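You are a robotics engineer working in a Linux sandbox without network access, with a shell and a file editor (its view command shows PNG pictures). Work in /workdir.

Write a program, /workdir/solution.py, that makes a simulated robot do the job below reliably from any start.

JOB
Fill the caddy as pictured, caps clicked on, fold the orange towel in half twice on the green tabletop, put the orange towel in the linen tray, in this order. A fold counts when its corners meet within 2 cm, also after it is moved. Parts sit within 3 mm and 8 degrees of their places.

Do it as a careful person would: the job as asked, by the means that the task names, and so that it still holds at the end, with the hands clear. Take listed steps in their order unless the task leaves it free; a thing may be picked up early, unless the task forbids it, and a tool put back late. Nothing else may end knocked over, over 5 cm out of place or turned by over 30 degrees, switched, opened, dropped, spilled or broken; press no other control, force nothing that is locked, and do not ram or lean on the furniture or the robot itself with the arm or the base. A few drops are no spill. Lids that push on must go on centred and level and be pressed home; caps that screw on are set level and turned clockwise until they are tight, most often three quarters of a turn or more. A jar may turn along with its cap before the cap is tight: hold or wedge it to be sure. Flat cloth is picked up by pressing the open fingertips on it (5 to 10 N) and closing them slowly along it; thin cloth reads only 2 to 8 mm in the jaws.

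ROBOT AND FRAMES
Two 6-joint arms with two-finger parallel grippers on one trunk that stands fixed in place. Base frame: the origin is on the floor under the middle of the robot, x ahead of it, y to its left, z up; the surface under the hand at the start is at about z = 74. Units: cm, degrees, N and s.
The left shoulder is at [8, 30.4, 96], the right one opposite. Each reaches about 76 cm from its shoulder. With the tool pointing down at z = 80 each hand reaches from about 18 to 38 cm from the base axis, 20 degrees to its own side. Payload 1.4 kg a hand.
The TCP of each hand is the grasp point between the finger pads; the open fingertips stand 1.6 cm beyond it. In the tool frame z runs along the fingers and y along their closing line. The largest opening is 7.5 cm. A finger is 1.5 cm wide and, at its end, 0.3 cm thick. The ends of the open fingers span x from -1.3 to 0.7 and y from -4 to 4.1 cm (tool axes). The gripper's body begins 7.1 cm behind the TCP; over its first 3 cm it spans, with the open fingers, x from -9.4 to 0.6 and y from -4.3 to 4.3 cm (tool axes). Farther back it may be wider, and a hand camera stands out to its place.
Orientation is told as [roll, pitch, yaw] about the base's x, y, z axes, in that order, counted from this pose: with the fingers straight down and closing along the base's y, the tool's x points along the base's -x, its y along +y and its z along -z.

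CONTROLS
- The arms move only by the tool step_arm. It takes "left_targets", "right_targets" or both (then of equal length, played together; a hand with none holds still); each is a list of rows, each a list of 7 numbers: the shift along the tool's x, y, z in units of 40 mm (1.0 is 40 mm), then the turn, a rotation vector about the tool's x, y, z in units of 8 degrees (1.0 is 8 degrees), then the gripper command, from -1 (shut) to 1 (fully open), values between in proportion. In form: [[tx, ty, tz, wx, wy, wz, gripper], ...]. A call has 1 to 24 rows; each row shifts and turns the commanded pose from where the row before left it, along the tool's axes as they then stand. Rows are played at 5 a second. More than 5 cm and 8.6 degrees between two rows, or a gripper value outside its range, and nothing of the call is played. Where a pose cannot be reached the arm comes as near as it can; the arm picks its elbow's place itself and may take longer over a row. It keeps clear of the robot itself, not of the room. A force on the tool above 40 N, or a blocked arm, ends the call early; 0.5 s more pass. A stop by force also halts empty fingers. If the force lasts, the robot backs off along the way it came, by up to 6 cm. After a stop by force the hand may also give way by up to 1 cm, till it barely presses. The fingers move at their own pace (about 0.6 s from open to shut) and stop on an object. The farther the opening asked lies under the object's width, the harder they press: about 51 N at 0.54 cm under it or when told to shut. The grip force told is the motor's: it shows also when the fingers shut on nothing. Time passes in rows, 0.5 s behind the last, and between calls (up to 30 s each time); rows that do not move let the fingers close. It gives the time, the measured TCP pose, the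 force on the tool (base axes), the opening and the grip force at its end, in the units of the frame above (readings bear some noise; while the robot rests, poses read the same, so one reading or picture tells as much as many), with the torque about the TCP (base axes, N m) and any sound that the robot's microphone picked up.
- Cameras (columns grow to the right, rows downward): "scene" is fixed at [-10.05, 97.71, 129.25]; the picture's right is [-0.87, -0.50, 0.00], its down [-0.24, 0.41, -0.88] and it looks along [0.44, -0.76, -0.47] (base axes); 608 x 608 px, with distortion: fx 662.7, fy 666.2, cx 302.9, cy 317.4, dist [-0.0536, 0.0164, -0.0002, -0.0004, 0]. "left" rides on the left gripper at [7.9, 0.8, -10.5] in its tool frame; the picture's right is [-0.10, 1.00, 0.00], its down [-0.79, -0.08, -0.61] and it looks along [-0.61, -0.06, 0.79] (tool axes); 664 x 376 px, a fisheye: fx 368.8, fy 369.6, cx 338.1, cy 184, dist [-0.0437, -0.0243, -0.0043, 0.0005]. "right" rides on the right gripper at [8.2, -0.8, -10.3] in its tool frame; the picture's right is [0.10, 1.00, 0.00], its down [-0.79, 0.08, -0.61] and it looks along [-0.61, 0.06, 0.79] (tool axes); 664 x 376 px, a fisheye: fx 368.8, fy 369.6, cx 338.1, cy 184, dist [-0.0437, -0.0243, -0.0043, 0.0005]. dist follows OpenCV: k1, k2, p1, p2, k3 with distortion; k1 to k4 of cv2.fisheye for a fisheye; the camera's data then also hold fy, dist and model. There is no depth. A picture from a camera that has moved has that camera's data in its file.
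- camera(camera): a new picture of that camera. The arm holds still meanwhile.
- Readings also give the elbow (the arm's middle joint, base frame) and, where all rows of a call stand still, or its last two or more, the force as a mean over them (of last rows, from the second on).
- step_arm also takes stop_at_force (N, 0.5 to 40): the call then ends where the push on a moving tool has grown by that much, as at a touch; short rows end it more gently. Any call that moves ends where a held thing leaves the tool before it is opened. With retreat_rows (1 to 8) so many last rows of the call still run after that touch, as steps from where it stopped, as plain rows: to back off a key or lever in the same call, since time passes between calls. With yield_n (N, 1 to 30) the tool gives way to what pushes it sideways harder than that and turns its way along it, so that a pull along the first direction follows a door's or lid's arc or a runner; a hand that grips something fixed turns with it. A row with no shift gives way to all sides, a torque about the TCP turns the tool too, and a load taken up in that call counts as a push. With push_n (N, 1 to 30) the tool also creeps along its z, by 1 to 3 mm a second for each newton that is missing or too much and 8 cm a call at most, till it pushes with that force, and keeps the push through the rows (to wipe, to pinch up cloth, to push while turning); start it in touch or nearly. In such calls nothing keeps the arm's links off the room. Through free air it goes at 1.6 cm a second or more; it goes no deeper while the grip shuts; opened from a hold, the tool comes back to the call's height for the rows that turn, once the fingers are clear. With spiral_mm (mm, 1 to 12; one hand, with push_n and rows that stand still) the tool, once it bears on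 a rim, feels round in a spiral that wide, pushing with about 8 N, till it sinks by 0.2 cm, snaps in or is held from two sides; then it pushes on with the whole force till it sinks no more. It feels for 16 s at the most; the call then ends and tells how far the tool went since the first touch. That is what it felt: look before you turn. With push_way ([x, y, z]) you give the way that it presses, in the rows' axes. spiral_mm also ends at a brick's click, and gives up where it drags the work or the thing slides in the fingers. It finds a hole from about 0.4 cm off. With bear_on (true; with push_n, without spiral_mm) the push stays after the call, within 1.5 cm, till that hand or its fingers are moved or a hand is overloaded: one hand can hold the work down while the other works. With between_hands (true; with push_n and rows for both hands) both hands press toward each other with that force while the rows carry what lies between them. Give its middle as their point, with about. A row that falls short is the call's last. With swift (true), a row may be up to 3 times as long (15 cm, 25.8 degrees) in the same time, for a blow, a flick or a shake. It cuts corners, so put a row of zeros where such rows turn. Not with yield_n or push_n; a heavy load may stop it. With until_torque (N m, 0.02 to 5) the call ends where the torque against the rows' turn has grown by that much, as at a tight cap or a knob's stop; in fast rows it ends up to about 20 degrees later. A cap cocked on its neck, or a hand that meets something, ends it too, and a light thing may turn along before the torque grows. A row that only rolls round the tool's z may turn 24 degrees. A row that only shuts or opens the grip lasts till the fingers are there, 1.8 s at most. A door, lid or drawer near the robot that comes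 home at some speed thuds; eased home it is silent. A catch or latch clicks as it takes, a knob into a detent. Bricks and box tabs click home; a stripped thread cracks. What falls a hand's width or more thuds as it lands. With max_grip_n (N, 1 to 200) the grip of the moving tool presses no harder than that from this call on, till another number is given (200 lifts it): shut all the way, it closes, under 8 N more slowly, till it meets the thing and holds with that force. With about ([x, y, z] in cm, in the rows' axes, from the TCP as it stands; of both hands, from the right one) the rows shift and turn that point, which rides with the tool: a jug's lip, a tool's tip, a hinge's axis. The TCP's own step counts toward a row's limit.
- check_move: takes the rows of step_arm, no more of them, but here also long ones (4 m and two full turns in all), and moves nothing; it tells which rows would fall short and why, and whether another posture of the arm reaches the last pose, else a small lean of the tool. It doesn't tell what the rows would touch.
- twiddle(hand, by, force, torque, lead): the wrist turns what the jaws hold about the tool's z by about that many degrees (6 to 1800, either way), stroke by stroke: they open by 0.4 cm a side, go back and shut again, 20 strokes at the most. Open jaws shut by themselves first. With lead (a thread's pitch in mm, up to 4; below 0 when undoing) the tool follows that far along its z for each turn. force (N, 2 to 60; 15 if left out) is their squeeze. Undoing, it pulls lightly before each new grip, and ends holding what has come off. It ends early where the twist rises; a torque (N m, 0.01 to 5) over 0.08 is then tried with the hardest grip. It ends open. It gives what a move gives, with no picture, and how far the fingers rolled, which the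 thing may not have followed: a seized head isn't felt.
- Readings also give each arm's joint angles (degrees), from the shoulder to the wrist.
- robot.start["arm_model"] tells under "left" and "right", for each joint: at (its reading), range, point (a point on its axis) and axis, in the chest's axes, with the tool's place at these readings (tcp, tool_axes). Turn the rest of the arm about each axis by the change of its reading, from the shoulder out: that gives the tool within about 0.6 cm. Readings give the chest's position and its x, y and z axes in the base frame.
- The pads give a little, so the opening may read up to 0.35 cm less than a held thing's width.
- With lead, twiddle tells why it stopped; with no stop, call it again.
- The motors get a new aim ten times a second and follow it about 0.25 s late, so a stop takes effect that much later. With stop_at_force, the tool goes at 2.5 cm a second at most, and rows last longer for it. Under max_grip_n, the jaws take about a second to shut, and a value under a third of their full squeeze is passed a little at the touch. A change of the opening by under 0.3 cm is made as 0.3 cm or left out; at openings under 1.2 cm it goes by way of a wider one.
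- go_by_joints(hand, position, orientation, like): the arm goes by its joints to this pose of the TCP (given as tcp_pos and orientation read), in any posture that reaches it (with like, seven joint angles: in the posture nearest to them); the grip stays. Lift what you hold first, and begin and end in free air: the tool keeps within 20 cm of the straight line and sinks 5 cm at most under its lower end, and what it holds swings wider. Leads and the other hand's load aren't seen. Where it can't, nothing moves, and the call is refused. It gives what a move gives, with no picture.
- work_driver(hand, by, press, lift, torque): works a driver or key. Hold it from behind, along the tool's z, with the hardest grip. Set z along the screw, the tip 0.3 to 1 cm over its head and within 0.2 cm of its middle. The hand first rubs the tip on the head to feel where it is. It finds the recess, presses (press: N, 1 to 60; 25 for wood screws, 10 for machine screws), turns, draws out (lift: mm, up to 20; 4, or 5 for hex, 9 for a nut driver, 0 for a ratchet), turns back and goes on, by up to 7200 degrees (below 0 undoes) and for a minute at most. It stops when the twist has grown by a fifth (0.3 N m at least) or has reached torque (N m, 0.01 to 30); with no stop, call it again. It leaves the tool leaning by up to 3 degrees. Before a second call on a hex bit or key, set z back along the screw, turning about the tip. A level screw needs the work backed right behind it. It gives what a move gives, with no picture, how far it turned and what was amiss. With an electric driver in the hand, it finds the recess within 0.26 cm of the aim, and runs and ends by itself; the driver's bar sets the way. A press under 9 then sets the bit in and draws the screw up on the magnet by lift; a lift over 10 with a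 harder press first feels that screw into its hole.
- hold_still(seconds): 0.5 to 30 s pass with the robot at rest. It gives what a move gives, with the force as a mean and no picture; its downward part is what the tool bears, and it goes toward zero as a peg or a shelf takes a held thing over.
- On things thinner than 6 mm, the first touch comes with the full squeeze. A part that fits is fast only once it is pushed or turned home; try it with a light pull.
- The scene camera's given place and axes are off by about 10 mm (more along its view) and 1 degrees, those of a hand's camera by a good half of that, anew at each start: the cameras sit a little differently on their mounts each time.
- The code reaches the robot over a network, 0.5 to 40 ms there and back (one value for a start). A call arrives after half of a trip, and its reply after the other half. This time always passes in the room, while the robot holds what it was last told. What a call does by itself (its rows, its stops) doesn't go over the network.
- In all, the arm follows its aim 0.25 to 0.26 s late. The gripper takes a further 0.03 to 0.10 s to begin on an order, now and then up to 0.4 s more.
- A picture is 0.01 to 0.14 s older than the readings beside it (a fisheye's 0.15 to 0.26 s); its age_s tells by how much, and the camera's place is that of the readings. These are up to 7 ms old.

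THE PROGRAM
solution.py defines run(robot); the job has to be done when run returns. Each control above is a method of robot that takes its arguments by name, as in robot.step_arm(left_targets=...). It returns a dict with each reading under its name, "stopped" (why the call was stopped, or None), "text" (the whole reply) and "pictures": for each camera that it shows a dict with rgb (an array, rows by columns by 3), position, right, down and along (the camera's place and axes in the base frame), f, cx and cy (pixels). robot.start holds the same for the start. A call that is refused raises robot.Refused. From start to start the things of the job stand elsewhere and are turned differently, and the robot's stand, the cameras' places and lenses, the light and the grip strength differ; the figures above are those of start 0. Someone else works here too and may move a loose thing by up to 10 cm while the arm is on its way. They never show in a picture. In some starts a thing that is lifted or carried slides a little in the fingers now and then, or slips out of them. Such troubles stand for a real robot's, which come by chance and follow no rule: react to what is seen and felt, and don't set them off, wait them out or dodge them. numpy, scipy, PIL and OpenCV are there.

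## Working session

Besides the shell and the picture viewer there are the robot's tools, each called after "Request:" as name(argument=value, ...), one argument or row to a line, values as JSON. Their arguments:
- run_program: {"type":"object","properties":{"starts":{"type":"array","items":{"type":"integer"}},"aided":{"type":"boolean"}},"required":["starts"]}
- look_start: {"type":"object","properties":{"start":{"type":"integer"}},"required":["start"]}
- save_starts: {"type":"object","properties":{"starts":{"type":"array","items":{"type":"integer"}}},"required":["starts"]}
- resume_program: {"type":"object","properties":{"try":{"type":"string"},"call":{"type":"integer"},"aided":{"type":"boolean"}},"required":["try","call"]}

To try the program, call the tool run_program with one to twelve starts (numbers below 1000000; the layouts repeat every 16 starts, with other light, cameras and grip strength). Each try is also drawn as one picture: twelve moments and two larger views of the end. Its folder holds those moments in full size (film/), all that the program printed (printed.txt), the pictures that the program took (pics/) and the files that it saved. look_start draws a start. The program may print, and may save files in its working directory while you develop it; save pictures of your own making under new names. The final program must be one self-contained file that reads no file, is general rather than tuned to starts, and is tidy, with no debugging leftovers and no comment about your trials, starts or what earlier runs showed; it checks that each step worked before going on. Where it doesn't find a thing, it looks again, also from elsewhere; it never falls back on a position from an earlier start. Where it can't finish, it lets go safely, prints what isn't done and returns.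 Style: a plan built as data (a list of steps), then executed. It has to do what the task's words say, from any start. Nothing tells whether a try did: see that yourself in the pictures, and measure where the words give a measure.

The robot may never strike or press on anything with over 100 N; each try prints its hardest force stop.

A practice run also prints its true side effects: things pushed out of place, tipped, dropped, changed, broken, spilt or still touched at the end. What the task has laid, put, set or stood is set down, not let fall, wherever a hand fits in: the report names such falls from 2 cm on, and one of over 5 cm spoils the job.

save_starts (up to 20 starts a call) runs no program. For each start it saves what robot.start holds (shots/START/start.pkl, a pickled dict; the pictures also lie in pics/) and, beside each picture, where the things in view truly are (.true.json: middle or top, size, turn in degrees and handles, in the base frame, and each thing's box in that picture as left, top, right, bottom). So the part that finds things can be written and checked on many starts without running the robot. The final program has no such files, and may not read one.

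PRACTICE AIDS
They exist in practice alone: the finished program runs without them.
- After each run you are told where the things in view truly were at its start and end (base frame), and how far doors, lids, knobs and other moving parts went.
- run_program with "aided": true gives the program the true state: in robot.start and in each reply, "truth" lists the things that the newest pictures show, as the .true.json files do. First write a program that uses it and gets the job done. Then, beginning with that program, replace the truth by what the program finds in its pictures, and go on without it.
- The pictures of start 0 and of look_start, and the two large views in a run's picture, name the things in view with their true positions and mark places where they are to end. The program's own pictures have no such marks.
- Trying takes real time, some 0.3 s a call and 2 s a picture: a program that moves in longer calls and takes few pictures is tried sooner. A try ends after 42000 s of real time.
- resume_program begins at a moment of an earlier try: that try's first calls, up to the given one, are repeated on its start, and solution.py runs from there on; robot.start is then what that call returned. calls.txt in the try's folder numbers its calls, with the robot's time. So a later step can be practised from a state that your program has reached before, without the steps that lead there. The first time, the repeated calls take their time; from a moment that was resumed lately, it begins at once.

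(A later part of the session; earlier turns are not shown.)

```bash
cd /workdir && wc -l src/*.py && cat src/40_scene.py
```

```text
   140 src/10_geometry.py
   357 src/20_arm.py
   311 src/30_vision.py
   116 src/35_things.py
   316 src/40_scene.py
   194 src/50_reach.py
   446 src/60_parts.py
   198 src/70_cloth.py
   147 src/75_hands.py
    50 src/78_bench.py
   562 src/80_towel.py
    68 src/90_plan.py
  2905 total
# ---------------------------------------------------------------- where things are

def depth_in(region):
    """How far each cell of a map lies inside a region."""
    return ndimage.distance_transform_edt(region) - ndimage.distance_transform_edt(~region) + 0.5 - region


class Scene:
    """A Kalman filter over both arms' errors and the spots of the things on the table, and maps of the table and the towel."""

    MAP = lattice((0, 90), (-80, 80), (TABLE_Z, TABLE_Z), 1.0).reshape(161, 91, 3)

    def __init__(self, rig):
        self.rig, self.things = rig, job_things()
        self.caddy, self.tray = self.things["caddy"], self.things["tray"]
        self.bare, self.cloth, size = np.zeros(self.MAP.shape[:2], bool), np.full(self.MAP.shape[:2], 0.4), len(Arm.ERRORS)
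        self.mean = np.r_[Arm.ERRORS, Arm.ERRORS, np.zeros(3 * len(self.things))]
        self.cov = np.diag(np.r_[Arm.SPREADS, Arm.SPREADS, np.ones(3 * len(self.things))] ** 2)
        for i, arm in enumerate(rig.arms):
            arm.index, arm.errors = np.arange(size) + i * size, self.mean[i * size:(i + 1) * size]
        for i, thing in enumerate(self.things.values()):
            first = 2 * size + 3 * i
            thing.index, thing.spot = np.arange(3) + first, self.mean[first:first + 3]

    def look(self, arm):
        """A new picture from a hand's camera, with that hand's fingers masked."""
        view = View(self.rig.robot.camera(camera=arm.name)["pictures"][arm.name])
        local, kept = arm.index[15:], math.exp(-arm.travelled / 45)
        self.mean[local] *= kept
        self.cov[local] *= kept
        self.cov[:, local] *= kept
        self.cov[local, local] += (1 - kept ** 2) * Arm.SPREADS[15:] ** 2
        view.arm, view.pose, arm.travelled = arm, arm.camera(), 0.0
        fingers = finger_shape(round(max(arm.width, 0.0), 2))
        if arm.width > 3 and not self.held_by(arm):
            self.measure_fingers(view, fingers)
        robot = view.cover(fingers, arm.pose(), 5) | view.facing(FURNITURE[:1])
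        view.labels[robot & view.showing(1 << DARK | 1 << GREY)] = UNSEEN
        view.labels[view.cover(fingers, arm.pose(), 1)] = UNSEEN
        steep = np.linalg.norm(self.MAP - view.eye, axis=2) < 2 * (view.eye[2] - TABLE_Z)
        lying, shown = all(hand.width > 3 for hand in self.rig.arms), view.labels_at(view.project(self.MAP))
        plain = steep & view.showing(1 << TABLE | lying << ORANGE, shown)
        self.bare |= plain
        self.cloth += 0.4 * plain * ((shown == ORANGE) - self.cloth)
        return view

    def reader(self, values):
        """A function that reads a map at points."""
        return lambda points: ndimage.map_coordinates(values, np.moveaxis(points - self.MAP[0, 0], -1, 0)[1::-1], order=1, mode="nearest")

    def off_towel(self):
        """A function that tells how far points lie outside the towel."""
        covered = ndimage.binary_opening(self.cloth > 0.6, np.ones((4, 4)))
        return self.reader(depth_in(~covered) if covered.any() else np.full(covered.shape, 99.0))

    def room(self, without=None):
        """A function that tells how far points lie inside the bare table, with one thing thought away."""
        gaps = depth_in(ndimage.binary_fill_holes(ndimage.binary_opening(self.bare, np.ones((5, 5)))))
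        for thing in self.things.values():
            if thing.found and thing.holder is None and thing is not without:
                local = apply(inverse(thing.pose()), self.MAP.reshape(-1, 3))
                gaps = np.min([gaps] + [piece.gap(local - 9 * UP).reshape(gaps.shape) for piece in thing.shape[:2]], axis=0)
        return self.reader(gaps)

    def held_by(self, arm):
        return [thing for thing in self.things.values() if thing.holder is arm]

    def rates(self, view, where, index):
        """How the pose at which something appears in a picture changes with the state."""
        H, seen = np.zeros((6, len(self.mean))), where()
        for i in np.r_[view.arm.index, index].astype(int):
            self.mean[i] += 0.01
            H[:, i] = difference(view.pose @ inverse(view.arm.camera()) @ where(), seen) / 0.01
            self.mean[i] -= 0.01
        return H

    def correct(self, view, H, spread, step, information):
        """Take in a fitted pose, which lies a step from the expected one."""
        prior = np.linalg.inv(spread)
        gain = self.cov @ H.T @ prior
        self.mean += gain @ step
        self.cov -= gain @ (spread - np.linalg.inv(prior + information)) @ gain.T
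        view.pose = view.arm.camera()

    def measure_fingers(self, view, fingers):
        tool, H = view.arm.pose(), self.rates(view, view.arm.pose, [])
        spread = H @ self.cov @ H.T + np.linalg.inv(stiffness(0.12, 0.5))
        reach = 40 if spread[0, 0] > 0.1 else 10
        fit = fit_outline(view, fingers, tool, np.linalg.inv(spread), reach=reach, against_dark=True)
        if fit.good(35, 0.5):
            self.correct(view, H, spread, difference(fit.pose, tool), fit.information)

    def spread_of(self, view, thing):
        """The rates of a thing's apparent pose, and its covariance."""
        base = thing
        while isinstance(base.holder, Thing):
            base = base.holder
        H = self.rates(view, thing.pose, base.index)
        sight, size = thing.pose()[:3, 3] - view.eye, 2 * max(piece.radius for piece in thing.shape)
        noise = np.linalg.inv(stiffness(0.03, 0.25 + 5 / size) if base is thing else stiffness(0.15, 2.5))
        noise[:3, :3] += np.outer(sight, sight) * (0.004 + 0.001 * norm(sight) / size) ** 2
        return H, H @ self.cov @ H.T + noise

    def around(self, view, thing):
        """The other things that may hide a part of this one."""
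        middle = apply(thing.pose(), (0, 0, thing.height / 2))
        reach = max(piece.radius for piece in thing.shape) + 7
        return [(other.shape, other.pose()) for other in self.things.values() if other.found and other is not thing
                and norm(cross(other.pose()[:3, 3] - middle, unit(middle - view.eye))) < reach + 8 * other.large]

    def forget(self, thing, spot, shift=3.0, turn=15.0):
        """Start a thing's spot afresh."""
        thing.spot[:] = spot
        self.cov[thing.index] = self.cov[:, thing.index] = 0
        self.cov[thing.index, thing.index] = vec(shift, shift, turn) ** 2

    def measure(self, view, thing, start=None, share=0.6):
        """Fit a thing's outline from where it is expected, or from another start. Returns the fit, if it is sound."""
        expected = thing.pose()
        if not view.inside(view.project(apply(expected, (0, 0, thing.height / 2))), -25 - 20 * thing.height - 200 * thing.large):
            return None
        H, spread = self.spread_of(view, thing)
        prior, others = np.linalg.inv(spread), self.around(view, thing)
        fit = fit_outline(view, thing.shape, expected if start is None else start, prior, others,
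                          reach=10, centre=expected)
        step = difference(fit.pose, expected)
        inner = view.cover(thing.shape, fit.pose, -2) & (view.labels != UNSEEN)
        for shape, place in others:
            if norm(place[:3, 3] - view.eye) < norm(expected[:3, 3] - view.eye) + 4 and shape is not CADDY:
                inner &= ~view.cover(shape, place)
        filled = view.showing(thing.colours)[inner].sum() / max(inner.sum(), 1)
        enough = 0.4 * len(outline(view, thing.shape, fit.pose, others, whole=True)[0])
        surprise = step @ prior @ step
        glimpsed = start is None and thing.found and fit.good(30, 0.75) and surprise < 20
        if not (glimpsed or fit.good(max(12, min(enough, 110)), share)) or filled < 0.7 or surprise > 40:
            return None
        self.correct(view, H, spread, step, fit.information)
        return fit

    def find(self, view, thing, roam=0.0):
        """Look for a loose thing where it is expected, then round about. One that was moved gets a new spot."""
        doubt = 0.0
        if thing.found:
            doubt = math.sqrt(np.trace(self.spread_of(view, thing)[1][:2, :2]))
            if doubt < 1.2 and self.measure(view, thing, share=0.7):
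                return True
            centre, reach = thing.spot.copy(), max(roam, 1.5 + 3 * doubt)
        else:
            centre, reach = view.on_level(view.centre, TABLE_Z), 45.0
        old = self.mean.copy(), self.cov.copy()
        spots = self.candidates(view, thing, centre, reach)
        if doubt > 1.2 and thing.large:
            spots += sorted(centre + lattice((-6, 6), (-6, 6), (0, 0), 1.5), key=lambda spot: norm(spot - centre))
        for spot in spots:
            spot[2] = thing.spot[2] + wrap(spot[2] - thing.spot[2], thing.period or 1e-6)
            if thing.found and self.measure(view, thing, on_table(*spot)):
                return True
        for spot in spots if not thing.found or (roam and doubt < 1.2) else []:
            self.forget(thing, spot)
            if self.measure(view, thing, share=0.68):
                thing.put_on(None, None)
                return True
            self.mean[:], self.cov = old[0], old[1].copy()
        thing.hints += [] if thing.found else spots[:2]
        return False

    def in_plain_sight(self, view, thing):
        """Whether nearly all of a thing would show in a picture."""
        points = np.vstack([piece.corners[::5] for piece in thing.shape])
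        eye_level = norm(thing.pose()[:3, 3] - view.eye)
        mask = view.labels == UNSEEN
        for shape, place in self.around(view, thing):
            if norm(place[:3, 3] - view.eye) < eye_level + 3 and shape is not CADDY:
                mask = mask | view.cover(shape, place)
        pixels = view.project(apply(thing.pose(), points))
        hidden = view.sample(mask.astype(np.float32), pixels[None]).ravel() > 0
        return eye_level < 48 and (view.inside(pixels, 4) & ~hidden).mean() > 0.9

    def candidates(self, view, thing, centre, reach):
        if thing is self.tray:
            return search(view, TRAY, centre, reach, np.arange(-90, 90, 8), 0.9)
        if thing is not self.caddy:
            yaws = np.arange(0, thing.period or 1, 10)
            return [spot for spot in search(view, thing.rough, centre, reach, yaws) if self.may_lie_at(spot)]
        rings = [(vec(*RINGS[name]), spot[:2]) for name, colour in COLOURS.items()
                 for spot in search(view, ring_shape(colour), centre, reach + 8, [0], 0.4)]
        pairs = []
        for (a, seen_a), (b, seen_b) in itertools.combinations(rings, 2):
            if norm(a - b) > 1 and abs(norm(seen_a - seen_b) / norm(a - b) - 1) < 0.17:
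                yaw = bearing(seen_a - seen_b) - bearing(a - b)
                pairs.append((-norm(a - b), vec(*((seen_a + seen_b) / 2 - turn_z(yaw)[:2, :2] @ (a + b) / 2), yaw)))
        return [spot for _, spot in sorted(pairs, key=lambda pair: pair[0])][:5]

    def may_lie_at(self, spot):
        """Loose things lie between the robot and the picture board, whose drawings are not to be taken for them."""
        x, y, _ = apply(inverse(self.caddy.pose()), (*spot[:2], TABLE_Z))
        return self.caddy.found and spot[0] > 12 and -34 < x < 8.5 and -50 < y < 30

    def update(self, view, wanted=None):
        """Find or refresh the loose things in a picture: the large ones, then with those masked the small ones."""
        seen, things = set(), list(self.things.values())
        for group in [things[:5]] + [[thing] for thing in things[5:]]:
            for thing in group:
                if thing.holder is None and thing.name != "coin" and (thing is not self.tray or view.arm is self.rig.right):
                    if self.follow(view, thing, thing is wanted):
                        seen.add(thing)
                elif thing.seated and thing.name.endswith("bottle") and self.measure(view, thing, share=0.7):
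                    seen.add(thing)
            for thing in group:
                if thing.found:
                    self.mask(view, thing)
        return seen

    def follow(self, view, thing, wanted):
        """Find a loose thing. It is given up where the table is bare, or where its outline keeps failing to fit.

        One that has strayed may have fallen over.
        """
        due = thing.found and self.in_plain_sight(view, thing)
        seen = self.find(view, thing, 14.0 if due or wanted else 0.0)
        if thing.strayed and not thing.found and thing.tipping is not None:
            thing.tip(not thing.tipped)
            seen = self.find(view, thing)
            thing.tip(seen and thing.tipped)
        thing.misfits = 0 if seen else thing.misfits + due
        if due and not seen and (self.shows_table(view, thing) or (thing.misfits >= 3 and (wanted or thing.height < 4))):
            thing.lose()
        return seen

    def mask(self, view, thing):
        """Blank a thing out of a picture, but for what stands before it."""
        T, own = thing.pose(), np.zeros(view.labels.shape, bool)
        for colours in {piece.colours for piece in thing.shape}:
            own |= view.cover([piece for piece in thing.shape if piece.colours == colours], T, 2) & view.showing(colours or thing.colours)
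        for shape, place in self.around(view, thing):
            if norm(place[:3, 3] - view.eye) < norm(T[:3, 3] - view.eye) + 6 * (thing is self.caddy) and shape is not CADDY:
                own &= ~view.cover(shape, place, 3)
        view.labels[own] = UNSEEN

    def glance(self):
        """Take hints of where missing things may be from the room's camera."""
        view = View(self.rig.robot.camera(camera="scene")["pictures"]["scene"])
        for thing in self.things.values():
            if thing.found:
                self.mask(view, thing)
        for thing in self.things.values():
            if not thing.found and thing.holder is None and thing is not self.tray:
                thing.hints += self.candidates(view, thing, vec(40, 25), 45.0)[:2]

    def shows_table(self, view, thing):
        """Whether there is bare table where a thing should surely be."""
        sure = np.trace(self.spread_of(view, thing)[1][:2, :2]) < 0.5
        return sure and (view.labels[view.cover(thing.shape, thing.pose())] == TABLE).mean() > 0.7

    def set_off(self, view, thing):
        """The picture, the thing's shape and the things around it, coloured so that it stands out against the caddy."""
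        shape, others = list(thing.shape), self.around(view, thing)
        if thing.name == "soap":
            view = copy.copy(view)
            white = view.cover(CADDY, self.caddy.pose(), 3) & view.showing(thing.colours)
            beside = white & ~view.cover(shape, thing.pose(), 10)
            if beside.sum() > 300:
                plain = white & (cv2.blur(view.creamy, (3, 3)) < np.median(view.creamy[beside]) + 0.2)
                view.labels = np.where(plain, OTHER, view.labels)
            others = [([piece.painted(OTHER) for piece in pieces] if pieces is CADDY else pieces, T) for pieces, T in others]
        if thing.name == "brush":
            shape[1] = shape[1].painted(WOOD, YELLOW, ORANGE, OTHER)
        return view, shape, others

    def refit(self, view, thing, about, prior, guesses=()):
        """The pose of a thing that may be off the table, fitted about one of its points, or None.

        If it is not about where it is expected, the fit starts from some other guesses, and has to be a closer one.
        """
        view, shape, others = self.set_off(view, thing)
        shape = [piece.moved(pose(-about)) for piece in shape]
        for reach in (12, 30):
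            fit = fit_outline(view, shape, thing.pose() @ pose(about), prior, others, reach)
            if fit.good(12, 0.55):
                return fit.pose @ pose(-about)
        fits = [fit_outline(view, shape, guess @ pose(about), prior / 4, others, 16) for guess in guesses]
        note("far fits", thing.name, fit.matched, round(fit.share, 2), sorted([(fit.matched, round(float(fit.share), 2)) for fit in fits])[::-1][:5])
        _, fit = cheapest((-fit.matched * fit.share, fit) for fit in fits if fit.good(25, 0.6))
        return fit and fit.pose @ pose(-about)

    def measure_held(self, view, thing):
        """Refit how a thing sits in the fingers, where it may have slid down or swung round. Returns whether it showed."""
        tool, about = view.arm.pose(), apply(inverse(thing.offset), PAD)
        axes = np.kron(np.eye(2), tool[:3, :3])
        prior = axes @ stiffness((0.3, 0.1, 0.3), (1.5, 4, 0.7 if thing.period else 2)) @ axes.T
        guesses = (nudged(thing.pose() @ pose(about), np.r_[0, 0, 0, swing * tool[:3, 1]]) @ pose(-about - slide * UP)
                   for slide in (-0.7, 0, 0.7, 1.4) for swing in np.radians(range(-36, 37, 12)))
        seen = self.refit(view, thing, about, prior, guesses)
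        if seen is not None:
            thing.offset = inverse(tool) @ seen
        return seen is not None

    def places_on_caddy(self, view, thing):
        """Poses on the caddy at which a picture roughly shows a thing."""
        (view, shape, _), rise = self.set_off(view, thing), pose((FLOOR + 0.45) * UP)
        for spot in search(view, [piece.moved(rise) for piece in shape], self.caddy.spot, 12, np.arange(0, thing.period or 1, 10)):
            yield on_table(*spot) @ rise

    def measure_seated(self, view, thing, roam):
        """Refit how a thing sits on another, or with roam, how it lies anywhere on the caddy. Returns whether it showed."""
        if thing.name == "brush" and thing.offset[2, 3] == FLOOR:
            wood = view.showing(1 << WOOD | 1 << YELLOW | 1 << ORANGE)
            inside, around = ((wood & view.cover(thing.shape[1:], thing.pose(), grow)).sum() for grow in (3, 25))
            in_dish = inside > max(150, 0.9 * around)
            if in_dish or not roam:
                return in_dish
        guesses = self.places_on_caddy(view, thing) if roam else ()
        seen = self.refit(view, thing, vec(0, 0, thing.height / 2), stiffness(0.25, 5), guesses)
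        if seen is not None:
            thing.offset = inverse(thing.holder.pose()) @ seen
        return seen is not None
```

```bash
cd /workdir && cat dev/q5.py && cat dev/slip_test.py && cat dev/clean.sh && cat dev/build.sh
```

```text
"""old logged held views: does the wide refit ever jump falsely?"""
import sys;sys.path.insert(0,'/workdir/dev')
import ov
from ov import *
from multiprocessing import Pool
def one(run):
    out=[];log=[];ov.note=lambda *a:log.append(a)
    for i,s in enumerate(snaps(run)):
        for name,t in s['things'].items():
            if t[0]=='left' and os.path.exists('/workdir/runs/%s/r%03d.png'%(run,i)):
                rig,sc,_=world(run,i);v=sc.look(rig.left);th=sc.things[name];o=th.offset;log.clear();ok=sc.measure_held(v,th)
                out.append((run,i,name,ok,bool(log),norm(apply(th.offset@inverse(o),PAD)-PAD),math.degrees(norm(difference(th.offset,o)[3:])),log[-1][2:] if log else None))
    return out
if __name__=='__main__':
    runs=[f.split('/')[-2] for f in sorted(glob.glob('/workdir/runs/*/snaps.pkl')) if int(f.split('/')[-2][:3]) in (89,91,92,93,94,100) and os.path.getsize(f)]
    R=sum(Pool(os.cpu_count()).map(one,runs,1),[]);print(len(runs),len(R))
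    import collections
    print(collections.Counter((r[2].split()[-1],r[3],r[4]) for r in R))
    for r in R:
        if r[4] and (r[3] or r[2]!='coin'): print(*r[:4],'%.2f %.1f'%r[5:7],r[7])
DONE=set();BLIND=[0]
_take3,_insert3,_held3=Filler.take,Filler.insert,Scene.measure_held
def _take4(self,hold,tried,lift=LIFT):
    n=self.thing.name
    if n in DONE or n not in ('blue bottle','green bottle'): return _take3(self,hold,tried,lift)
    DONE.add(n);rig,arm,t=self.rig,self.arm,self.thing;sj,po=rig.set_jaws,t.put_on
    def sj2(*a,**k): rig.move(arm,shifted(arm.pose(),1.6*UP),0.5,rest=2);del rig.set_jaws;sj(*a,**k)
    def po2(h,o,*a):
        if h is arm: o[:]=o@pose(1.6*UP);del t.put_on
        po(h,o,*a)
    rig.set_jaws,t.put_on=sj2,po2;BLIND[0]=3*(n=='green bottle');note('TEST slide',n)
    try: _take3(self,hold,tried,lift)
    finally: vars(rig).pop('set_jaws',0);vars(t).pop('put_on',0)
def _held4(self,view,thing):
    BLIND[0]-=1
    if BLIND[0]>=0: return False
    ok=_held3(self,view,thing);o=thing.offset;note('held',ok,apply(inverse(o),PAD),round(math.degrees(math.atan2(o[0,2],-o[2,2])),1));return ok
def _insert4(self):
    n=self.thing.name
    if n in DONE or n not in ('pink bottle','soap','brush','mug'): return _insert3(self)
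    DONE.add(n);rng=np.random.default_rng(int(abs(self.arm.q[0])*1000));s=rng.uniform(-1,1,3)*(0.7,1.3,0)-(0.3,0,0) if n in('soap','brush') else vec(0,0,0)
    note('TEST drop',n,s);self.lower(s+(self.seat.depth+1.8)*UP,rest=2);self.rig.set_jaws([self.arm],self.arm.width+0.8,rest=3);self.arm.width=0;raise Trouble('dropped')
Filler.take,Filler.insert,Scene.measure_held=_take4,_insert4,_held4
_ms=Scene.measure_seated
def _ms2(self,view,t,roam):
    ok=_ms(self,view,t,roam);note('seated?',t.name,roam,ok,t.offset[:3,3],round(tilt_of(t.offset),1),round(bearing(t.offset[:3,0])))
    im=np.ascontiguousarray(view.rgb[...,::-1].astype(np.uint8))
    for x in outline(view,t.shape,t.pose())[1]: cv2.circle(im,tuple(np.rint(x*16).astype(int)),10,(0,0,255) if ok else (255,255,0),-1,cv2.LINE_AA,4)
    cv2.imwrite('o%03d.jpg'%view.number,im[::-1,::-1]);return ok
Scene.measure_seated=_ms2
def run(robot):
    SEATS[:]=[s for s in SEATS if 'cap' not in s.thing];go_on(robot,last='seat the coin')
#!/bin/bash
# the final program: src without the logging
cd /workdir
python3 - <<'P'
import glob,re,ast
s='\n\n\n'.join(open(f).read().strip('\n') for f in sorted(glob.glob('src/*.py')))+'\n'
s=''.join(l for l in s.splitlines(True) if not re.match(r'\s*(note|shot|tell)\(',l) and not l.rstrip().endswith('#D'))
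t=ast.parse(s);open('solution.py','w').write(s);open('dev/clean.py','w').write(s)
assert not re.search(r'\b(note|shot|tell)\(|TRUTH|__import__',s)
defs=[n.name for n in ast.walk(t) if isinstance(n,(ast.FunctionDef,ast.ClassDef))]+[x.id for n in t.body if isinstance(n,ast.Assign) for g in n.targets for x in ast.walk(g) if isinstance(x,ast.Name)]
print(len(s.splitlines()),'lines; unused:',[d for d in defs if len(re.findall(r'\b'+d+r'\b',s))<2],'long:',[i+1 for i,l in enumerate(s.splitlines()) if len(l)>140])
P
#!/bin/bash
# dev/build.sh [dev files...] : src + extras -> solution.py
cd /workdir
python3 - "$@" <<'P'
import sys,glob
fs=sorted(glob.glob('src/*.py'))+sys.argv[1:]
open('solution.py','w').write('\n\n\n'.join(open(f).read().strip('\n') for f in fs)+'\n')
compile(open('solution.py').read(),'solution.py','exec')
P
```

```bash
cd /workdir && cat src/60_parts.py
```

```text
# ---------------------------------------------------------------- filling the caddy

SURVEY = [(36, 28, 96, 0, 0), (22, 46, 98, 0, 0), (23, 14, 98, 0, 0), (30, 40, 98, 0, 80), (30, 22, 98, 0, -70),
          (40, 50, 96, -10, 0), (42, 8, 96, -10, 0), (28, 22, 98, 0, 95), (24, 54, 98, 5, 35), (26, 4, 96, 0, -30)]
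PARK = {"left": (30, 44, 99, -10, 0), "right": (28, -42, 99, -10, 0)}
LIFT, LOW_LIFT = 3.0, 1.2
PECKS = [0, -0.1, 0.1, 0, -0.22, 0.22, 0]

# The toe's way in: how far it is drawn past its place, how far it dips under the rim, and the share of the lean.
TOE_FIRST = [(-0.38, 0.1, 1), (-0.33, 0.4, 1), (-0.1, 0.45, 1), (0.13, 0.48, 1), (0.33, 0.5, 1),
             (0.33, 0.55, 0.75), (0.28, 0.62, 0.5), (0.22, 0.7, 0.25), (0.15, 0.82, 0)]

# A seat: what goes in, onto what and where, how it is taken, how far below the rim it ends, the point of its
# bottom that goes in first, the lean (degrees about x and y) that makes that point the lowest, the way it is
# then drawn against the wall, and whether it clicks.
Seat = namedtuple("Seat", "thing base at grip depth toe lean draw clicks", defaults=((0, 0, 0),) * 3 + (False,))


def station(x, y, z, pitch, yaw):
    return pose((x, y, z), tool_axes(0, pitch, yaw))


def park(rig, arm):
    """Take a hand out of the way, and aim it afresh, since its aim drifts over many rows."""
    place = station(*PARK[arm.name])
    if arm.adrift or arm.opening < WIDEST or norm(difference(arm.pose(), place)[:3]) > 2:
        rig.travel(arm, place, 93.0, WIDEST)
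        arm.adrift = True
        rig.settle(arm)


def clicked(sounds):
    return "snap" in sounds or "click" in sounds


class Filler:
    """Takes the loose parts with the left hand and seats them."""

    def __init__(self, rig, scene):
        self.rig, self.scene, self.arm = rig, scene, rig.left
        self.seat = self.thing = self.base = self.hold = self.gripped = self.home = self.holder_was = None

    @property
    def grip(self):
        grip = self.seat.grip
        if self.thing.tipped:
            return grip._replace(height=self.thing.height / 2, widths=dict.fromkeys((0, 180), grip.widths[None]))
        return grip

    def begin(self):
        park(self.rig, self.rig.right)
        self.survey()

    def finish(self):
        for arm in self.rig.arms:
            park(self.rig, arm)

    def look(self, wanted=None):
        view = self.scene.look(self.arm)
        for thing in self.scene.held_by(self.arm):
            if not self.is_holding():
                raise Trouble(f"the {thing.name} has left the fingers")
            self.scene.measure_held(view, thing)
        return self.scene.update(view, wanted)

    def is_holding(self):
        return max(0.07, self.hold.width - 0.6) < self.arm.width < self.hold.width + 0.14

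    def has_slid(self):
        return norm(apply(self.thing.offset @ inverse(self.gripped), PAD) - PAD) > 0.8

    def has_swung(self):
        return math.degrees(norm(difference(self.thing.offset, self.gripped)[3:])) > 14

    def survey(self, wanted=None, least=3):
        """Look over the table from one place after another, and closely at each hint, until the things are found."""
        scene, arm = self.scene, self.arm
        places = [station(*place) for place in SURVEY if arm.reaches(station(*place))]
        for count in range(24):
            missing = [thing for thing in wanted or scene.things.values() if not thing.found and thing is not scene.tray]
            if count >= least and not missing:
                return
            if count == max(least, 1):
                scene.glance()
            hinted = [thing.holder or thing for thing in missing if (thing.holder or thing).hints]
            if count >= least and hinted and count % 3 < 2:
                spot = hinted[0].hints.pop(0)
                hinted[0].hints = [other for other in hinted[0].hints if norm((other - spot)[:2]) > 3]
                try:
                    place = vantage(scene, arm, vec(*spot[:2], TABLE_Z + hinted[0].height / 2), CRUISE + 2, -15)
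                except Trouble:
                    continue
            elif places:
                place = places.pop(0)
            else:
                continue
            self.rig.travel(arm, place, 93.0, WIDEST)
            self.look()

    def locate(self):
        """Find the thing and its base. What has strayed and is not on the table may have fallen on the caddy."""
        thing = self.thing
        self.survey([thing, self.base], 0)
        if thing.strayed and self.base.found and not thing.found:
            thing.put_on(self.base, pose(self.seat.at))
            if not self.shows(roam=True):
                thing.lose()
        if not (thing.found and self.base.found):
            raise Trouble(f"the {thing.name} is not to be found")

    def fill(self, seat):
        """Seat a part, starting over when it was moved, has slipped or does not go in."""
        self.seat, self.thing, self.base = seat, self.scene.things[seat.thing], self.scene.things[seat.base]
        if self.base is not self.scene.caddy and not self.base.seated:
            raise Trouble(f"the {self.base.name} is not in its place")
        tried, staged = [], False
        for _ in range(12):
            self.locate()
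            try:
                if self.thing.tipped:
                    self.stand_up(tried)
                    continue
                rim = seat.depth * UP
                ways_in = [pose(rim + 3 * UP), self.leant(rim + UP, 1), self.leant(rim - 0.5 * UP, 1)]
                holds = Holds(self.scene, self.arm, self.thing, seat.grip, tried, self.base, ways_in)
                hold = holds.level(self.base.pose() @ pose(seat.at))
                if hold is None or (hold.cost > 3.0 and not staged):
                    staged = True
                    self.stage(tried)
                    continue
                self.take(hold, tried)
                self.bring()
                self.insert()
                fast = seat.clicks and self.press()
                self.release(self.base, pose(seat.at))
                self.check(fast)
                return
            except Trouble as trouble:
                print(f"{self.thing.name}: {trouble}")
                self.recover()
        raise Trouble(f"the {self.thing.name} would not go into its place")

    def stage(self, tried):
        """Move a thing that no one grip can take to its seat to where it is easier to get at."""
        spots = free_spots(self.scene, self.thing)[::3]
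        self.carry([on_table(*spot[:2], yaw) for spot, yaw in zip(spots, (0, 30, -30, 60, -60, 0))], tried)

    def stand_up(self, tried):
        """Stand a thing that has fallen over on a free spot. Where it lies awkwardly, lay it at a better place first."""
        scene, thing = self.scene, self.thing
        holds, spots = Holds(scene, self.arm, thing, self.grip, tried), free_spots(scene, thing)
        seats = [pose(spot + (WAIST - self.grip.height) * UP) for spot in spots[:40:5]]
        cost, way = cheapest((hold.cost, (hold, seat)) for seat, hold in zip(seats, map(holds.righting, seats)) if hold)
        if cost > 2.0:
            awkwardness = Holds(scene, self.arm, thing, self.grip, [], ways_in=[pose(7 * UP)]).awkwardness
            beds = sorted((on_table(*spot[:2], yaw) for spot in spots[::4] for yaw in range(0, 360, 20)), key=awkwardness)
            if cost >= 2.0 + awkwardness(beds[0]):
                self.carry(beds[:150], tried)
                return
        hold, seat = way
        self.take(hold, tried)
        self.rig.travel(self.arm, shifted(seat @ hold.place, 4 * UP), CRUISE + 4)
        self.gripped = thing.offset = thing.offset @ thing.tipping
        thing.tip(False)
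        self.home = None, None, on_table(*seat[:2, 3], bearing(thing.pose()[:3, 0]))
        self.set_down()
        tried.clear()

    def carry(self, places, tried, lift=LIFT):
        """Set the thing down at one of some places, if possible one with a clear way to it, and return that place."""
        holds = map(Holds(self.scene, self.arm, self.thing, self.grip, tried).level, places)
        ways = list(itertools.islice(((hold, place) for hold, place in zip(holds, places) if hold), 12))
        if not ways:
            raise Trouble("the hand has no room to take it")
        clear = ((hold, place) for hold, place in ways if self.low_way(self.thing.pose() @ hold.pick, place @ hold.place))
        hold, place = next(clear, ways[0])
        self.take(hold, tried, lift)
        self.home = None, None, place @ pose(R=self.upright())
        self.set_down()
        tried.clear()
        return place

    def low_way(self, start, end):
        """A clear way for the hand and the thing, low over the table: straight, or round the caddy's front. Or None."""
        room, height = self.scene.room(self.thing), end[2, 3] + LOW_LIFT
        start, end = (shifted(T, max(0.0, height - T[2, 3]) * UP) for T in (start, end))
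        for ahead in range(52, 26, -3):
            bends = [start, *(shifted(T, (min(0.0, ahead - T[0, 3]), 0, 0)) for T in (start, end)), end]
            way = [blend(a, b, share) for a, b in zip(bends, bends[1:]) for share in np.linspace(0, 1, 1 + steps_between(a, b, 1.5))]
            gaps = room(np.array(way)[:, :3, 3])
            if (gaps.min() > np.clip(min(gaps[0], gaps[-1]) - 0.3, 2.7, 3.8) and self.arm.reaches(*way, margin=1.0)
                    and all(clearance(self.scene, T, 4.0, (self.thing,)) > 1.0 for T in way)):
                return way
        return None

    def shift_holder(self, places):
        """Stand the coin's holder at one of some places, and see that it is there."""
        self.seat, self.thing, self.base = ASIDE, self.scene.things[ASIDE.thing], self.scene.caddy
        tried = []
        for _ in range(6):
            self.survey([self.thing], 0)
            if not self.thing.found:
                break
            try:
                goal = self.carry(places, tried, LOW_LIFT)[:3, 3]
                self.rig.travel(self.arm, vantage(self.scene, self.arm, goal, CRUISE - 2), CRUISE - 2, WIDEST)
                if self.spots(self.thing) and norm(self.thing.pose()[:3, 3] - goal) < 2:
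                    return
            except Trouble as trouble:
                print(f"{self.thing.name}: {trouble}")
                self.recover()
        raise Trouble(f"the {self.thing.name} could not be moved")

    def make_room(self, needed):
        """Stand the coin's holder aside if it is near some points of the table."""
        holder = self.scene.things[ASIDE.thing]
        if self.scene.things["coin"].holder is not holder:
            holder.shape = holder.rough = EMPTY_HOLDER
        self.survey([holder], 0)
        if holder.found and np.linalg.norm(needed - holder.pose()[:3, 3], axis=1).min() < 7:
            self.holder_was = holder.pose() if self.holder_was is None else self.holder_was
            self.shift_holder(out_of_the_way(self.scene, holder, needed))

    def put_back(self):
        if self.holder_was is not None:
            park(self.rig, self.rig.right)
            self.shift_holder([self.holder_was])

    def take(self, hold, tried, lift=LIFT):
        """Close in on the thing, looking at each stage, grip it and lift it."""
        rig, scene, arm, thing, grip = self.rig, self.scene, self.arm, self.thing, self.grip
        self.hold, planned, sightings = hold, thing.pose(), []
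        tried.append((planned @ hold.pick)[:3, :3])
        _, pitch, yaw = tool_angles(tried[-1])
        rig.travel(arm, vantage(scene, arm, apply(planned, (0, 0, thing.height / 2)), CRUISE, pitch, yaw), CRUISE, WIDEST)
        for stage, rise in enumerate((thing.height - grip.height + 2.2, 0.0, 0.0)):
            sightings.append(self.spots(thing))
            if not sightings[-1] and (not thing.found or (stage == 0 and len(tried) < 3)):
                raise Trouble("it does not show where it was")
            drift = difference(thing.pose(), planned)
            if norm(drift[:3]) > 1.2 or norm(drift[3:]) > 0.2:
                tried.clear()
                raise Trouble("it has been moved")
            target = shifted(thing.pose() @ hold.pick, rise * UP)
            if stage == 0:
                rig.travel(arm, target, CRUISE, hold.opening)
            elif stage == 1:
                rig.move(arm, target, 1.0, rest=2)
            else:
                rig.trim(arm, target, within=0.12)
                rig.trim(arm, target, within=0.3)
        rig.set_jaws([arm], 0.0, rest=5, max_grip_n=grip.force)
        note("took", arm.width, round(hold.cost, 2), tool_angles(arm.pose()[:3, :3]), tool_angles((self.base.pose() @ hold.place)[:3, :3]), apply(inverse(arm.pose()), thing.pose()[:3, 3]) - inverse(hold.pick)[:3, 3])
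        if not self.is_holding():
            if thing.holder is None and any(sightings):
                scene.forget(thing, thing.spot.copy(), 0.4, 4.0)
            elif thing.holder is None:
                thing.lose()
            raise Trouble("the fingers missed it")
        self.home = thing.holder, thing.offset, thing.pose()
        offset = inverse(arm.pose()) @ thing.pose()
        if thing.period:
            across = max((sign * axis for axis in offset[:3, :2].T for sign in (1, -1)), key=lambda axis: axis[1])
            offset = nudged(offset, np.r_[0, 0, 0, cross(across, vec(0, 1, 0))])
        offset[1, 3] -= apply(offset, (0, 0, grip.height))[1]
        thing.put_on(arm, offset)
        self.gripped = offset
        rig.move(arm, shifted(arm.pose(), lift * UP), 1.0, rest=2)
        self.look()
        note("in hand", apply(thing.offset @ inverse(offset), PAD) - PAD, np.degrees(difference(thing.offset, offset)[3:]))
        if self.has_slid():
            raise Trouble("it has slid in the fingers")

    def spots(self, thing, roam=True):
        """Look, and tell whether the thing showed."""
        if thing.holder is None or thing.holder.name == "coin holder":
            return (thing.holder or thing) in self.look(thing.holder or thing)
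        view = self.scene.look(self.arm)
        unmasked = view.copy()
        self.scene.update(view)
        unmasked.pose = view.pose
        return self.scene.measure_seated(unmasked, thing, roam)

    def shows(self, roam):
        """Look for the thing from one side after another, and tell whether it showed."""
        middle = apply(self.thing.pose(), (0, 0, self.thing.height / 2))
        for pitch, yaw in ((-15, 0), (-10, -45), (-10, 45)):
            self.rig.travel(self.arm, vantage(self.scene, self.arm, middle, CRUISE, pitch, yaw), CRUISE, WIDEST)
            if self.spots(self.thing, roam):
                return True
        return False

    def carrying_level(self):
        return max(CRUISE, CRUISE - 2.5 + self.arm.pose()[2, 3] - self.thing.pose()[2, 3])

    def leant(self, shift, leaning):
        """The thing's pose in its seat's frame, for a shift of its toe and a share of its lean."""
        return pose(vec(*self.seat.toe) + shift, rot(np.radians(self.seat.lean) * leaning)) @ pose(-vec(*self.seat.toe))

    def upright(self):
        """How the thing will be turned in its seat."""
        R = (self.hold.place @ inverse(self.hold.pick))[:3, :3]
        return R if self.thing.name == "coin" else turn_z(bearing(R[:, 0]))

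    def hand_for(self, shift, leaning=0.0):
        seated = self.base.pose() @ pose(self.seat.at) @ self.leant(shift, leaning) @ pose(R=self.upright())
        return seated @ inverse(self.thing.offset)

    def foot(self):
        """Where the thing is, from its seat."""
        return apply(inverse(self.base.pose()), self.thing.pose()[:3, 3]) - self.seat.at

    def lower(self, shift, leaning=0.0, step=0.4, rest=0):
        self.rig.creep(self.arm, self.hand_for(shift, leaning), self.thing.offset[:3, 3], step, rest=rest)

    def bring(self):
        over = self.rig.raised(self.arm, self.hand_for((0, 0, self.seat.depth + 3.0)), TABLE_Z)
        self.rig.travel(self.arm, over, self.carrying_level())
        self.look(self.scene.caddy)

    def insert(self):
        """Lower the thing into its seat. It goes in toe first, is drawn against the wall and stood up.

        Where it meets the rim, lift it, look again and try a little aside. A touch from below turns the wrist
        forward, so what is not drawn in is offered a little short.
        """
        arm, rim, way = self.arm, self.seat.depth * UP, vec(*self.seat.draw)
        probe, short = max(-0.1, self.seat.depth - 1.5) * UP, 0.0 if way.any() else -0.2
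        for peck in PECKS:
            aside = vec(short, peck, 0)
            start = aside - 0.38 * way + rim
            self.lower(start + UP, 1, 0.7, rest=2)
            self.look()
            self.lower(start + 0.35 * UP, 1)
            if way.any():
                poses = [self.hand_for(aside + slide * way + rim - dip * UP, lean) for slide, dip, lean in TOE_FIRST]
                self.rig.play({arm: arm.along(poses + [self.hand_for(aside + 0.08 * way + probe)])}, rest=2)
            else:
                self.rig.trim(arm, self.hand_for(start + 0.15 * UP), self.thing.offset[:3, 3], 0.16)
                self.lower(aside + probe, step=0.3, rest=2)
            self.look()
            x, y, z = self.foot()
            note("peck", aside, "seen", self.foot(), round(tilt_of(self.thing.pose()), 1), arm.force)
            sunk, tilt = self.seat.depth - z, tilt_of(self.thing.pose() @ pose(R=self.upright().T))
            if abs(y) < 0.4 and (sunk > 0.9 or (sunk > 0.42 and abs(x) < 0.48 and tilt < 4)):
                if probe[2] > 0:
                    self.lower(vec(x, y, -0.1))
                return
            short = float(np.clip(short - 0.15 * np.sign(x) * (abs(x) > 0.45), -0.5, 0.2))
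            if self.has_swung():
                break
            self.lower(aside + rim + 1.8 * UP, step=0.8)
        raise Trouble("it does not go in")

    def press(self):
        """Press straight down, harder and harder. Returns whether it clicked."""
        rig, arm = self.rig, self.arm
        rig.heard, rest = "", arm.here
        rig.set_jaws([arm], 0.0, max_grip_n=45)
        try:
            for push in (8, 14, 20, 25, 30, 34):
                rig.play({arm: [rest] * 2}, push=-push * UP, rest=2)
                note("press", push, self.foot(), arm.force, rig.heard)
                if clicked(rig.heard):
                    break
            rig.play({arm: [rest] * 3})
        except Stopped as stop:
            print(f"{self.thing.name}: {stop}")
        return clicked(rig.heard)

    def release(self, holder, offset):
        self.thing.put_on(holder, offset)
        self.rig.set_jaws([self.arm], min(WIDEST, self.arm.width + 0.7), rest=3)
        self.rig.rise(self.arm, max(CRUISE, self.arm.pose()[2, 3] + 5))

    def check(self, fast):
        """See that the thing sits in its place. One that lies on the rim stays known as it lies there."""
        thing = self.thing
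        if self.shows(roam=False):
            x, y, z = self.foot()
            note("check", self.foot(), round(tilt_of(thing.pose()), 1), thing.offset[:3, 0], fast)
            astray = math.hypot(x, y) > 0.35 + 0.3 * self.seat.depth or z > 0.2 + 0.23 * self.seat.depth
            if not fast and (astray or tilt_of(thing.pose()) > 6):
                raise Trouble("it sits askew")
        elif not fast:
            raise Trouble("it does not show in its place")
        if self.seat.clicks and not fast:
            raise Trouble("it has not clicked")
        thing.put_on(self.base, pose(self.seat.at), seated=True)

    def resting_place(self):
        """The thing's home or, if it has swung in the fingers so that the hand has no room there, a free spot."""
        scene, arm, (holder, _, home) = self.scene, self.arm, self.home
        spots = [home[:3, 3], *free_spots(scene, self.thing)[:40:5]] if holder is None and self.has_swung() else []
        for spot, turn in itertools.product(spots, (0, 30, -30, 60, -60, 90, -90)):
            place = pose(spot, turn_z(turn) @ home[:3, :3])
            T = place @ inverse(self.thing.offset)
            if arm.reaches(T, shifted(T, 4 * UP)) and min(clearance(scene, T, arm.width), wrist_clearance(scene, arm, T)) > 0.5:
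                return place
        return home

    def set_down(self):
        """Put what the hand holds at its resting place."""
        rig, arm, thing = self.rig, self.arm, self.thing
        (holder, offset, _), place = self.home, self.resting_place()
        try:
            goal = place @ inverse(thing.offset)
            way = self.low_way(arm.pose(), goal)
            if way and not arm.adrift:
                rig.play({arm: arm.along(way)}, rest=2)
            elif arm.adrift or norm(difference(goal, arm.pose())[:2]) > 1.2:
                rig.travel(arm, shifted(goal, 4 * UP), self.carrying_level())
            self.scene.measure_held(self.scene.look(arm), thing)
            rig.move(arm, shifted(place @ inverse(thing.offset), -0.15 * UP), 0.5, rest=1)
        except Trouble as trouble:
            print(f"{thing.name}: {trouble}")
        if holder is None:
            self.scene.forget(thing, (*thing.pose()[:2, 3], bearing(thing.pose()[:3, 0])), 0.4, 4.0)
        self.release(holder, offset)

    def recover(self):
        """Leave the hand empty and high. What it still holds is set down where it came from."""
        rig, arm, thing = self.rig, self.arm, self.thing
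        if self.scene.held_by(arm) and self.is_holding():
            self.set_down()
            return
        if self.scene.held_by(arm):
            thing.lose()
        rig.set_jaws([arm], max(arm.width, self.hold.opening) if self.hold else WIDEST)
        rig.rise(arm, CRUISE)


BOTTLE_GRIP = Grip(6.6, PAD, {None: 3.8}, 20, 1.2, -10)
CAP_GRIP = Grip(1.3, PAD, {None: 2.7}, 25, 1.0, -10)
ASIDE = Seat("coin holder", None, None, Grip(0.85, PAD, {0: HOLDER_FOOT}, 20, 2.0, -5), 0.0)
SEATS = [*(Seat(f"{name} bottle", "caddy", (*at, FLOOR), BOTTLE_GRIP, 2.57, (-1.89, 0, 0), (0, -9, 0), (-1, 0, 0))
           for name, at in RINGS.items()),
         *(Seat(f"{name} cap", f"{name} bottle", (0, 0, COLLAR), CAP_GRIP, 1.16, (-0.95, 0, 0), (0, -9, 0), (1, 0, 0), True)
           for name in RINGS),
         Seat("soap", "caddy", (*SOAP_DISH, FLOOR), Grip(2.3, PAD, {0: 5.0, 90: 3.5}, 15, 1.0, -28, -25), 0.87,
              (-1.7, 2.5, 0), (-8, -12.5, 0), (-1, 0.7, 0)),
         Seat("brush", "caddy", (*BRUSH_DISH, FLOOR), Grip(2.3, PAD, {0: 6.4, 90: 2.4}, 15, 1.0, -28, -25), 0.87,
              (-1.2, 3.2, 0), (-6.3, -17, 0), (-1, 0.7, 0)),
         Seat("mug", "caddy", (*MUG_RING, FLOOR), Grip(5.6, PAD, {None: 4.85}, 12, 1.2, -20), 1.57,
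              (-2.15, 0, 0), (0, -7, 0), (-1, 0, 0)),
         Seat("coin", "caddy", (*SLOT, FLOOR + 1.3), Grip(0.0, PAD + (0.4, 0, 1.05), {0: 0.2}, 15, 1.0, -15), 1.22)]
```

```bash
cd /workdir && nproc && (time python3 dev/q5.py > /tmp/q5.txt 2>&1); head -2 /tmp/q5.txt; grep True /tmp/q5.txt | tail -n +2
```

```text
2
22 1109
Counter({('bottle', True, False): 245, ('cap', True, False): 202, ('soap', True, False): 105, ('brush', True, False): 94, ('mug', True, False): 91, ('cap', False, True): 82, ('holder', True, False): 80, ('coin', True, False): 56, ('coin', False, True): 50, ('bottle', False, True): 30, ('soap', False, True): 29, ('brush', False, True): 29, ('soap', True, True): 6, ('brush', True, True): 4, ('bottle', True, True): 3, ('mug', True, True): 2, ('mug', False, True): 1})
089_start79 16 green bottle True 0.68 40.2 (34, np.float64(0.55), [(39, 0.68), (35, 0.56), (34, 0.55), (34, 0.54), (34, 0.54)])
091_start85 74 soap True 0.40 5.7 (27, np.float64(0.51), [(41, 0.69), (40, 0.74), (39, 0.72), (39, 0.72), (39, 0.72)])
091_start88 66 brush True 0.65 2.7 (0, 0.0, [(28, 0.8), (27, 0.9), (27, 0.77), (26, 0.81), (25, 0.78)])
092_start80 84 mug True 0.76 29.0 (30, np.float64(0.46), [(55, 0.89), (47, 0.81), (33, 0.52), (33, 0.52), (32, 0.5)])
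092_start82 75 brush True 0.61 1.5 (0, 0.0, [(26, 0.9), (24, 0.86), (23, 0.88), (23, 0.74), (22, 0.73)])
092_start83 77 soap True 0.13 7.6 (23, np.float64(0.48), [(43, 0.75), (42, 0.74), (41, 0.73), (41, 0.72), (40, 0.73)])
093_start84 65 brush True 0.68 1.5 (0, 0.0, [(25, 1.0), (24, 1.0), (23, 0.96), (21, 1.0), (21, 0.91)])
093_start89 28 pink bottle True 0.12 2.1 (58, np.float64(0.5), [(72, 0.61), (72, 0.61), (72, 0.61), (62, 0.54), (61, 0.54)])
093_start91 62 soap True 0.94 26.4 (9, np.float64(0.43), [(26, 0.74), (21, 0.66), (20, 0.43), (20, 0.37), (19, 0.68)])
093_start91 70 soap True 0.92 26.3 (6, np.float64(0.38), [(26, 0.76), (24, 0.71), (24, 0.71), (19, 0.66), (19, 0.37)])
093_start93 76 brush True 0.76 2.1 (0, 0.0, [(25, 0.96), (25, 0.96), (24, 0.92), (22, 0.79), (22, 0.76)])
093_start94 16 green bottle True 0.58 40.0 (39, np.float64(0.54), [(46, 0.65), (46, 0.65), (46, 0.64), (46, 0.63), (45, 0.62)])
100_start117 55 soap True 0.17 7.4 (26, np.float64(0.53), [(47, 0.92), (47, 0.92), (47, 0.92), (47, 0.92), (47, 0.9)])
100_start117 56 soap True 0.12 6.4 (22, np.float64(0.51), [(43, 0.86), (43, 0.86), (43, 0.84), (42, 0.86), (42, 0.84)])
100_start117 73 mug True 0.57 3.7 (23, np.float64(0.45), [(31, 0.58), (30, 0.58), (29, 0.64), (29, 0.59), (26, 0.54)])
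real	2m24.139s
user	4m31.859s
sys	0m2.656s
```

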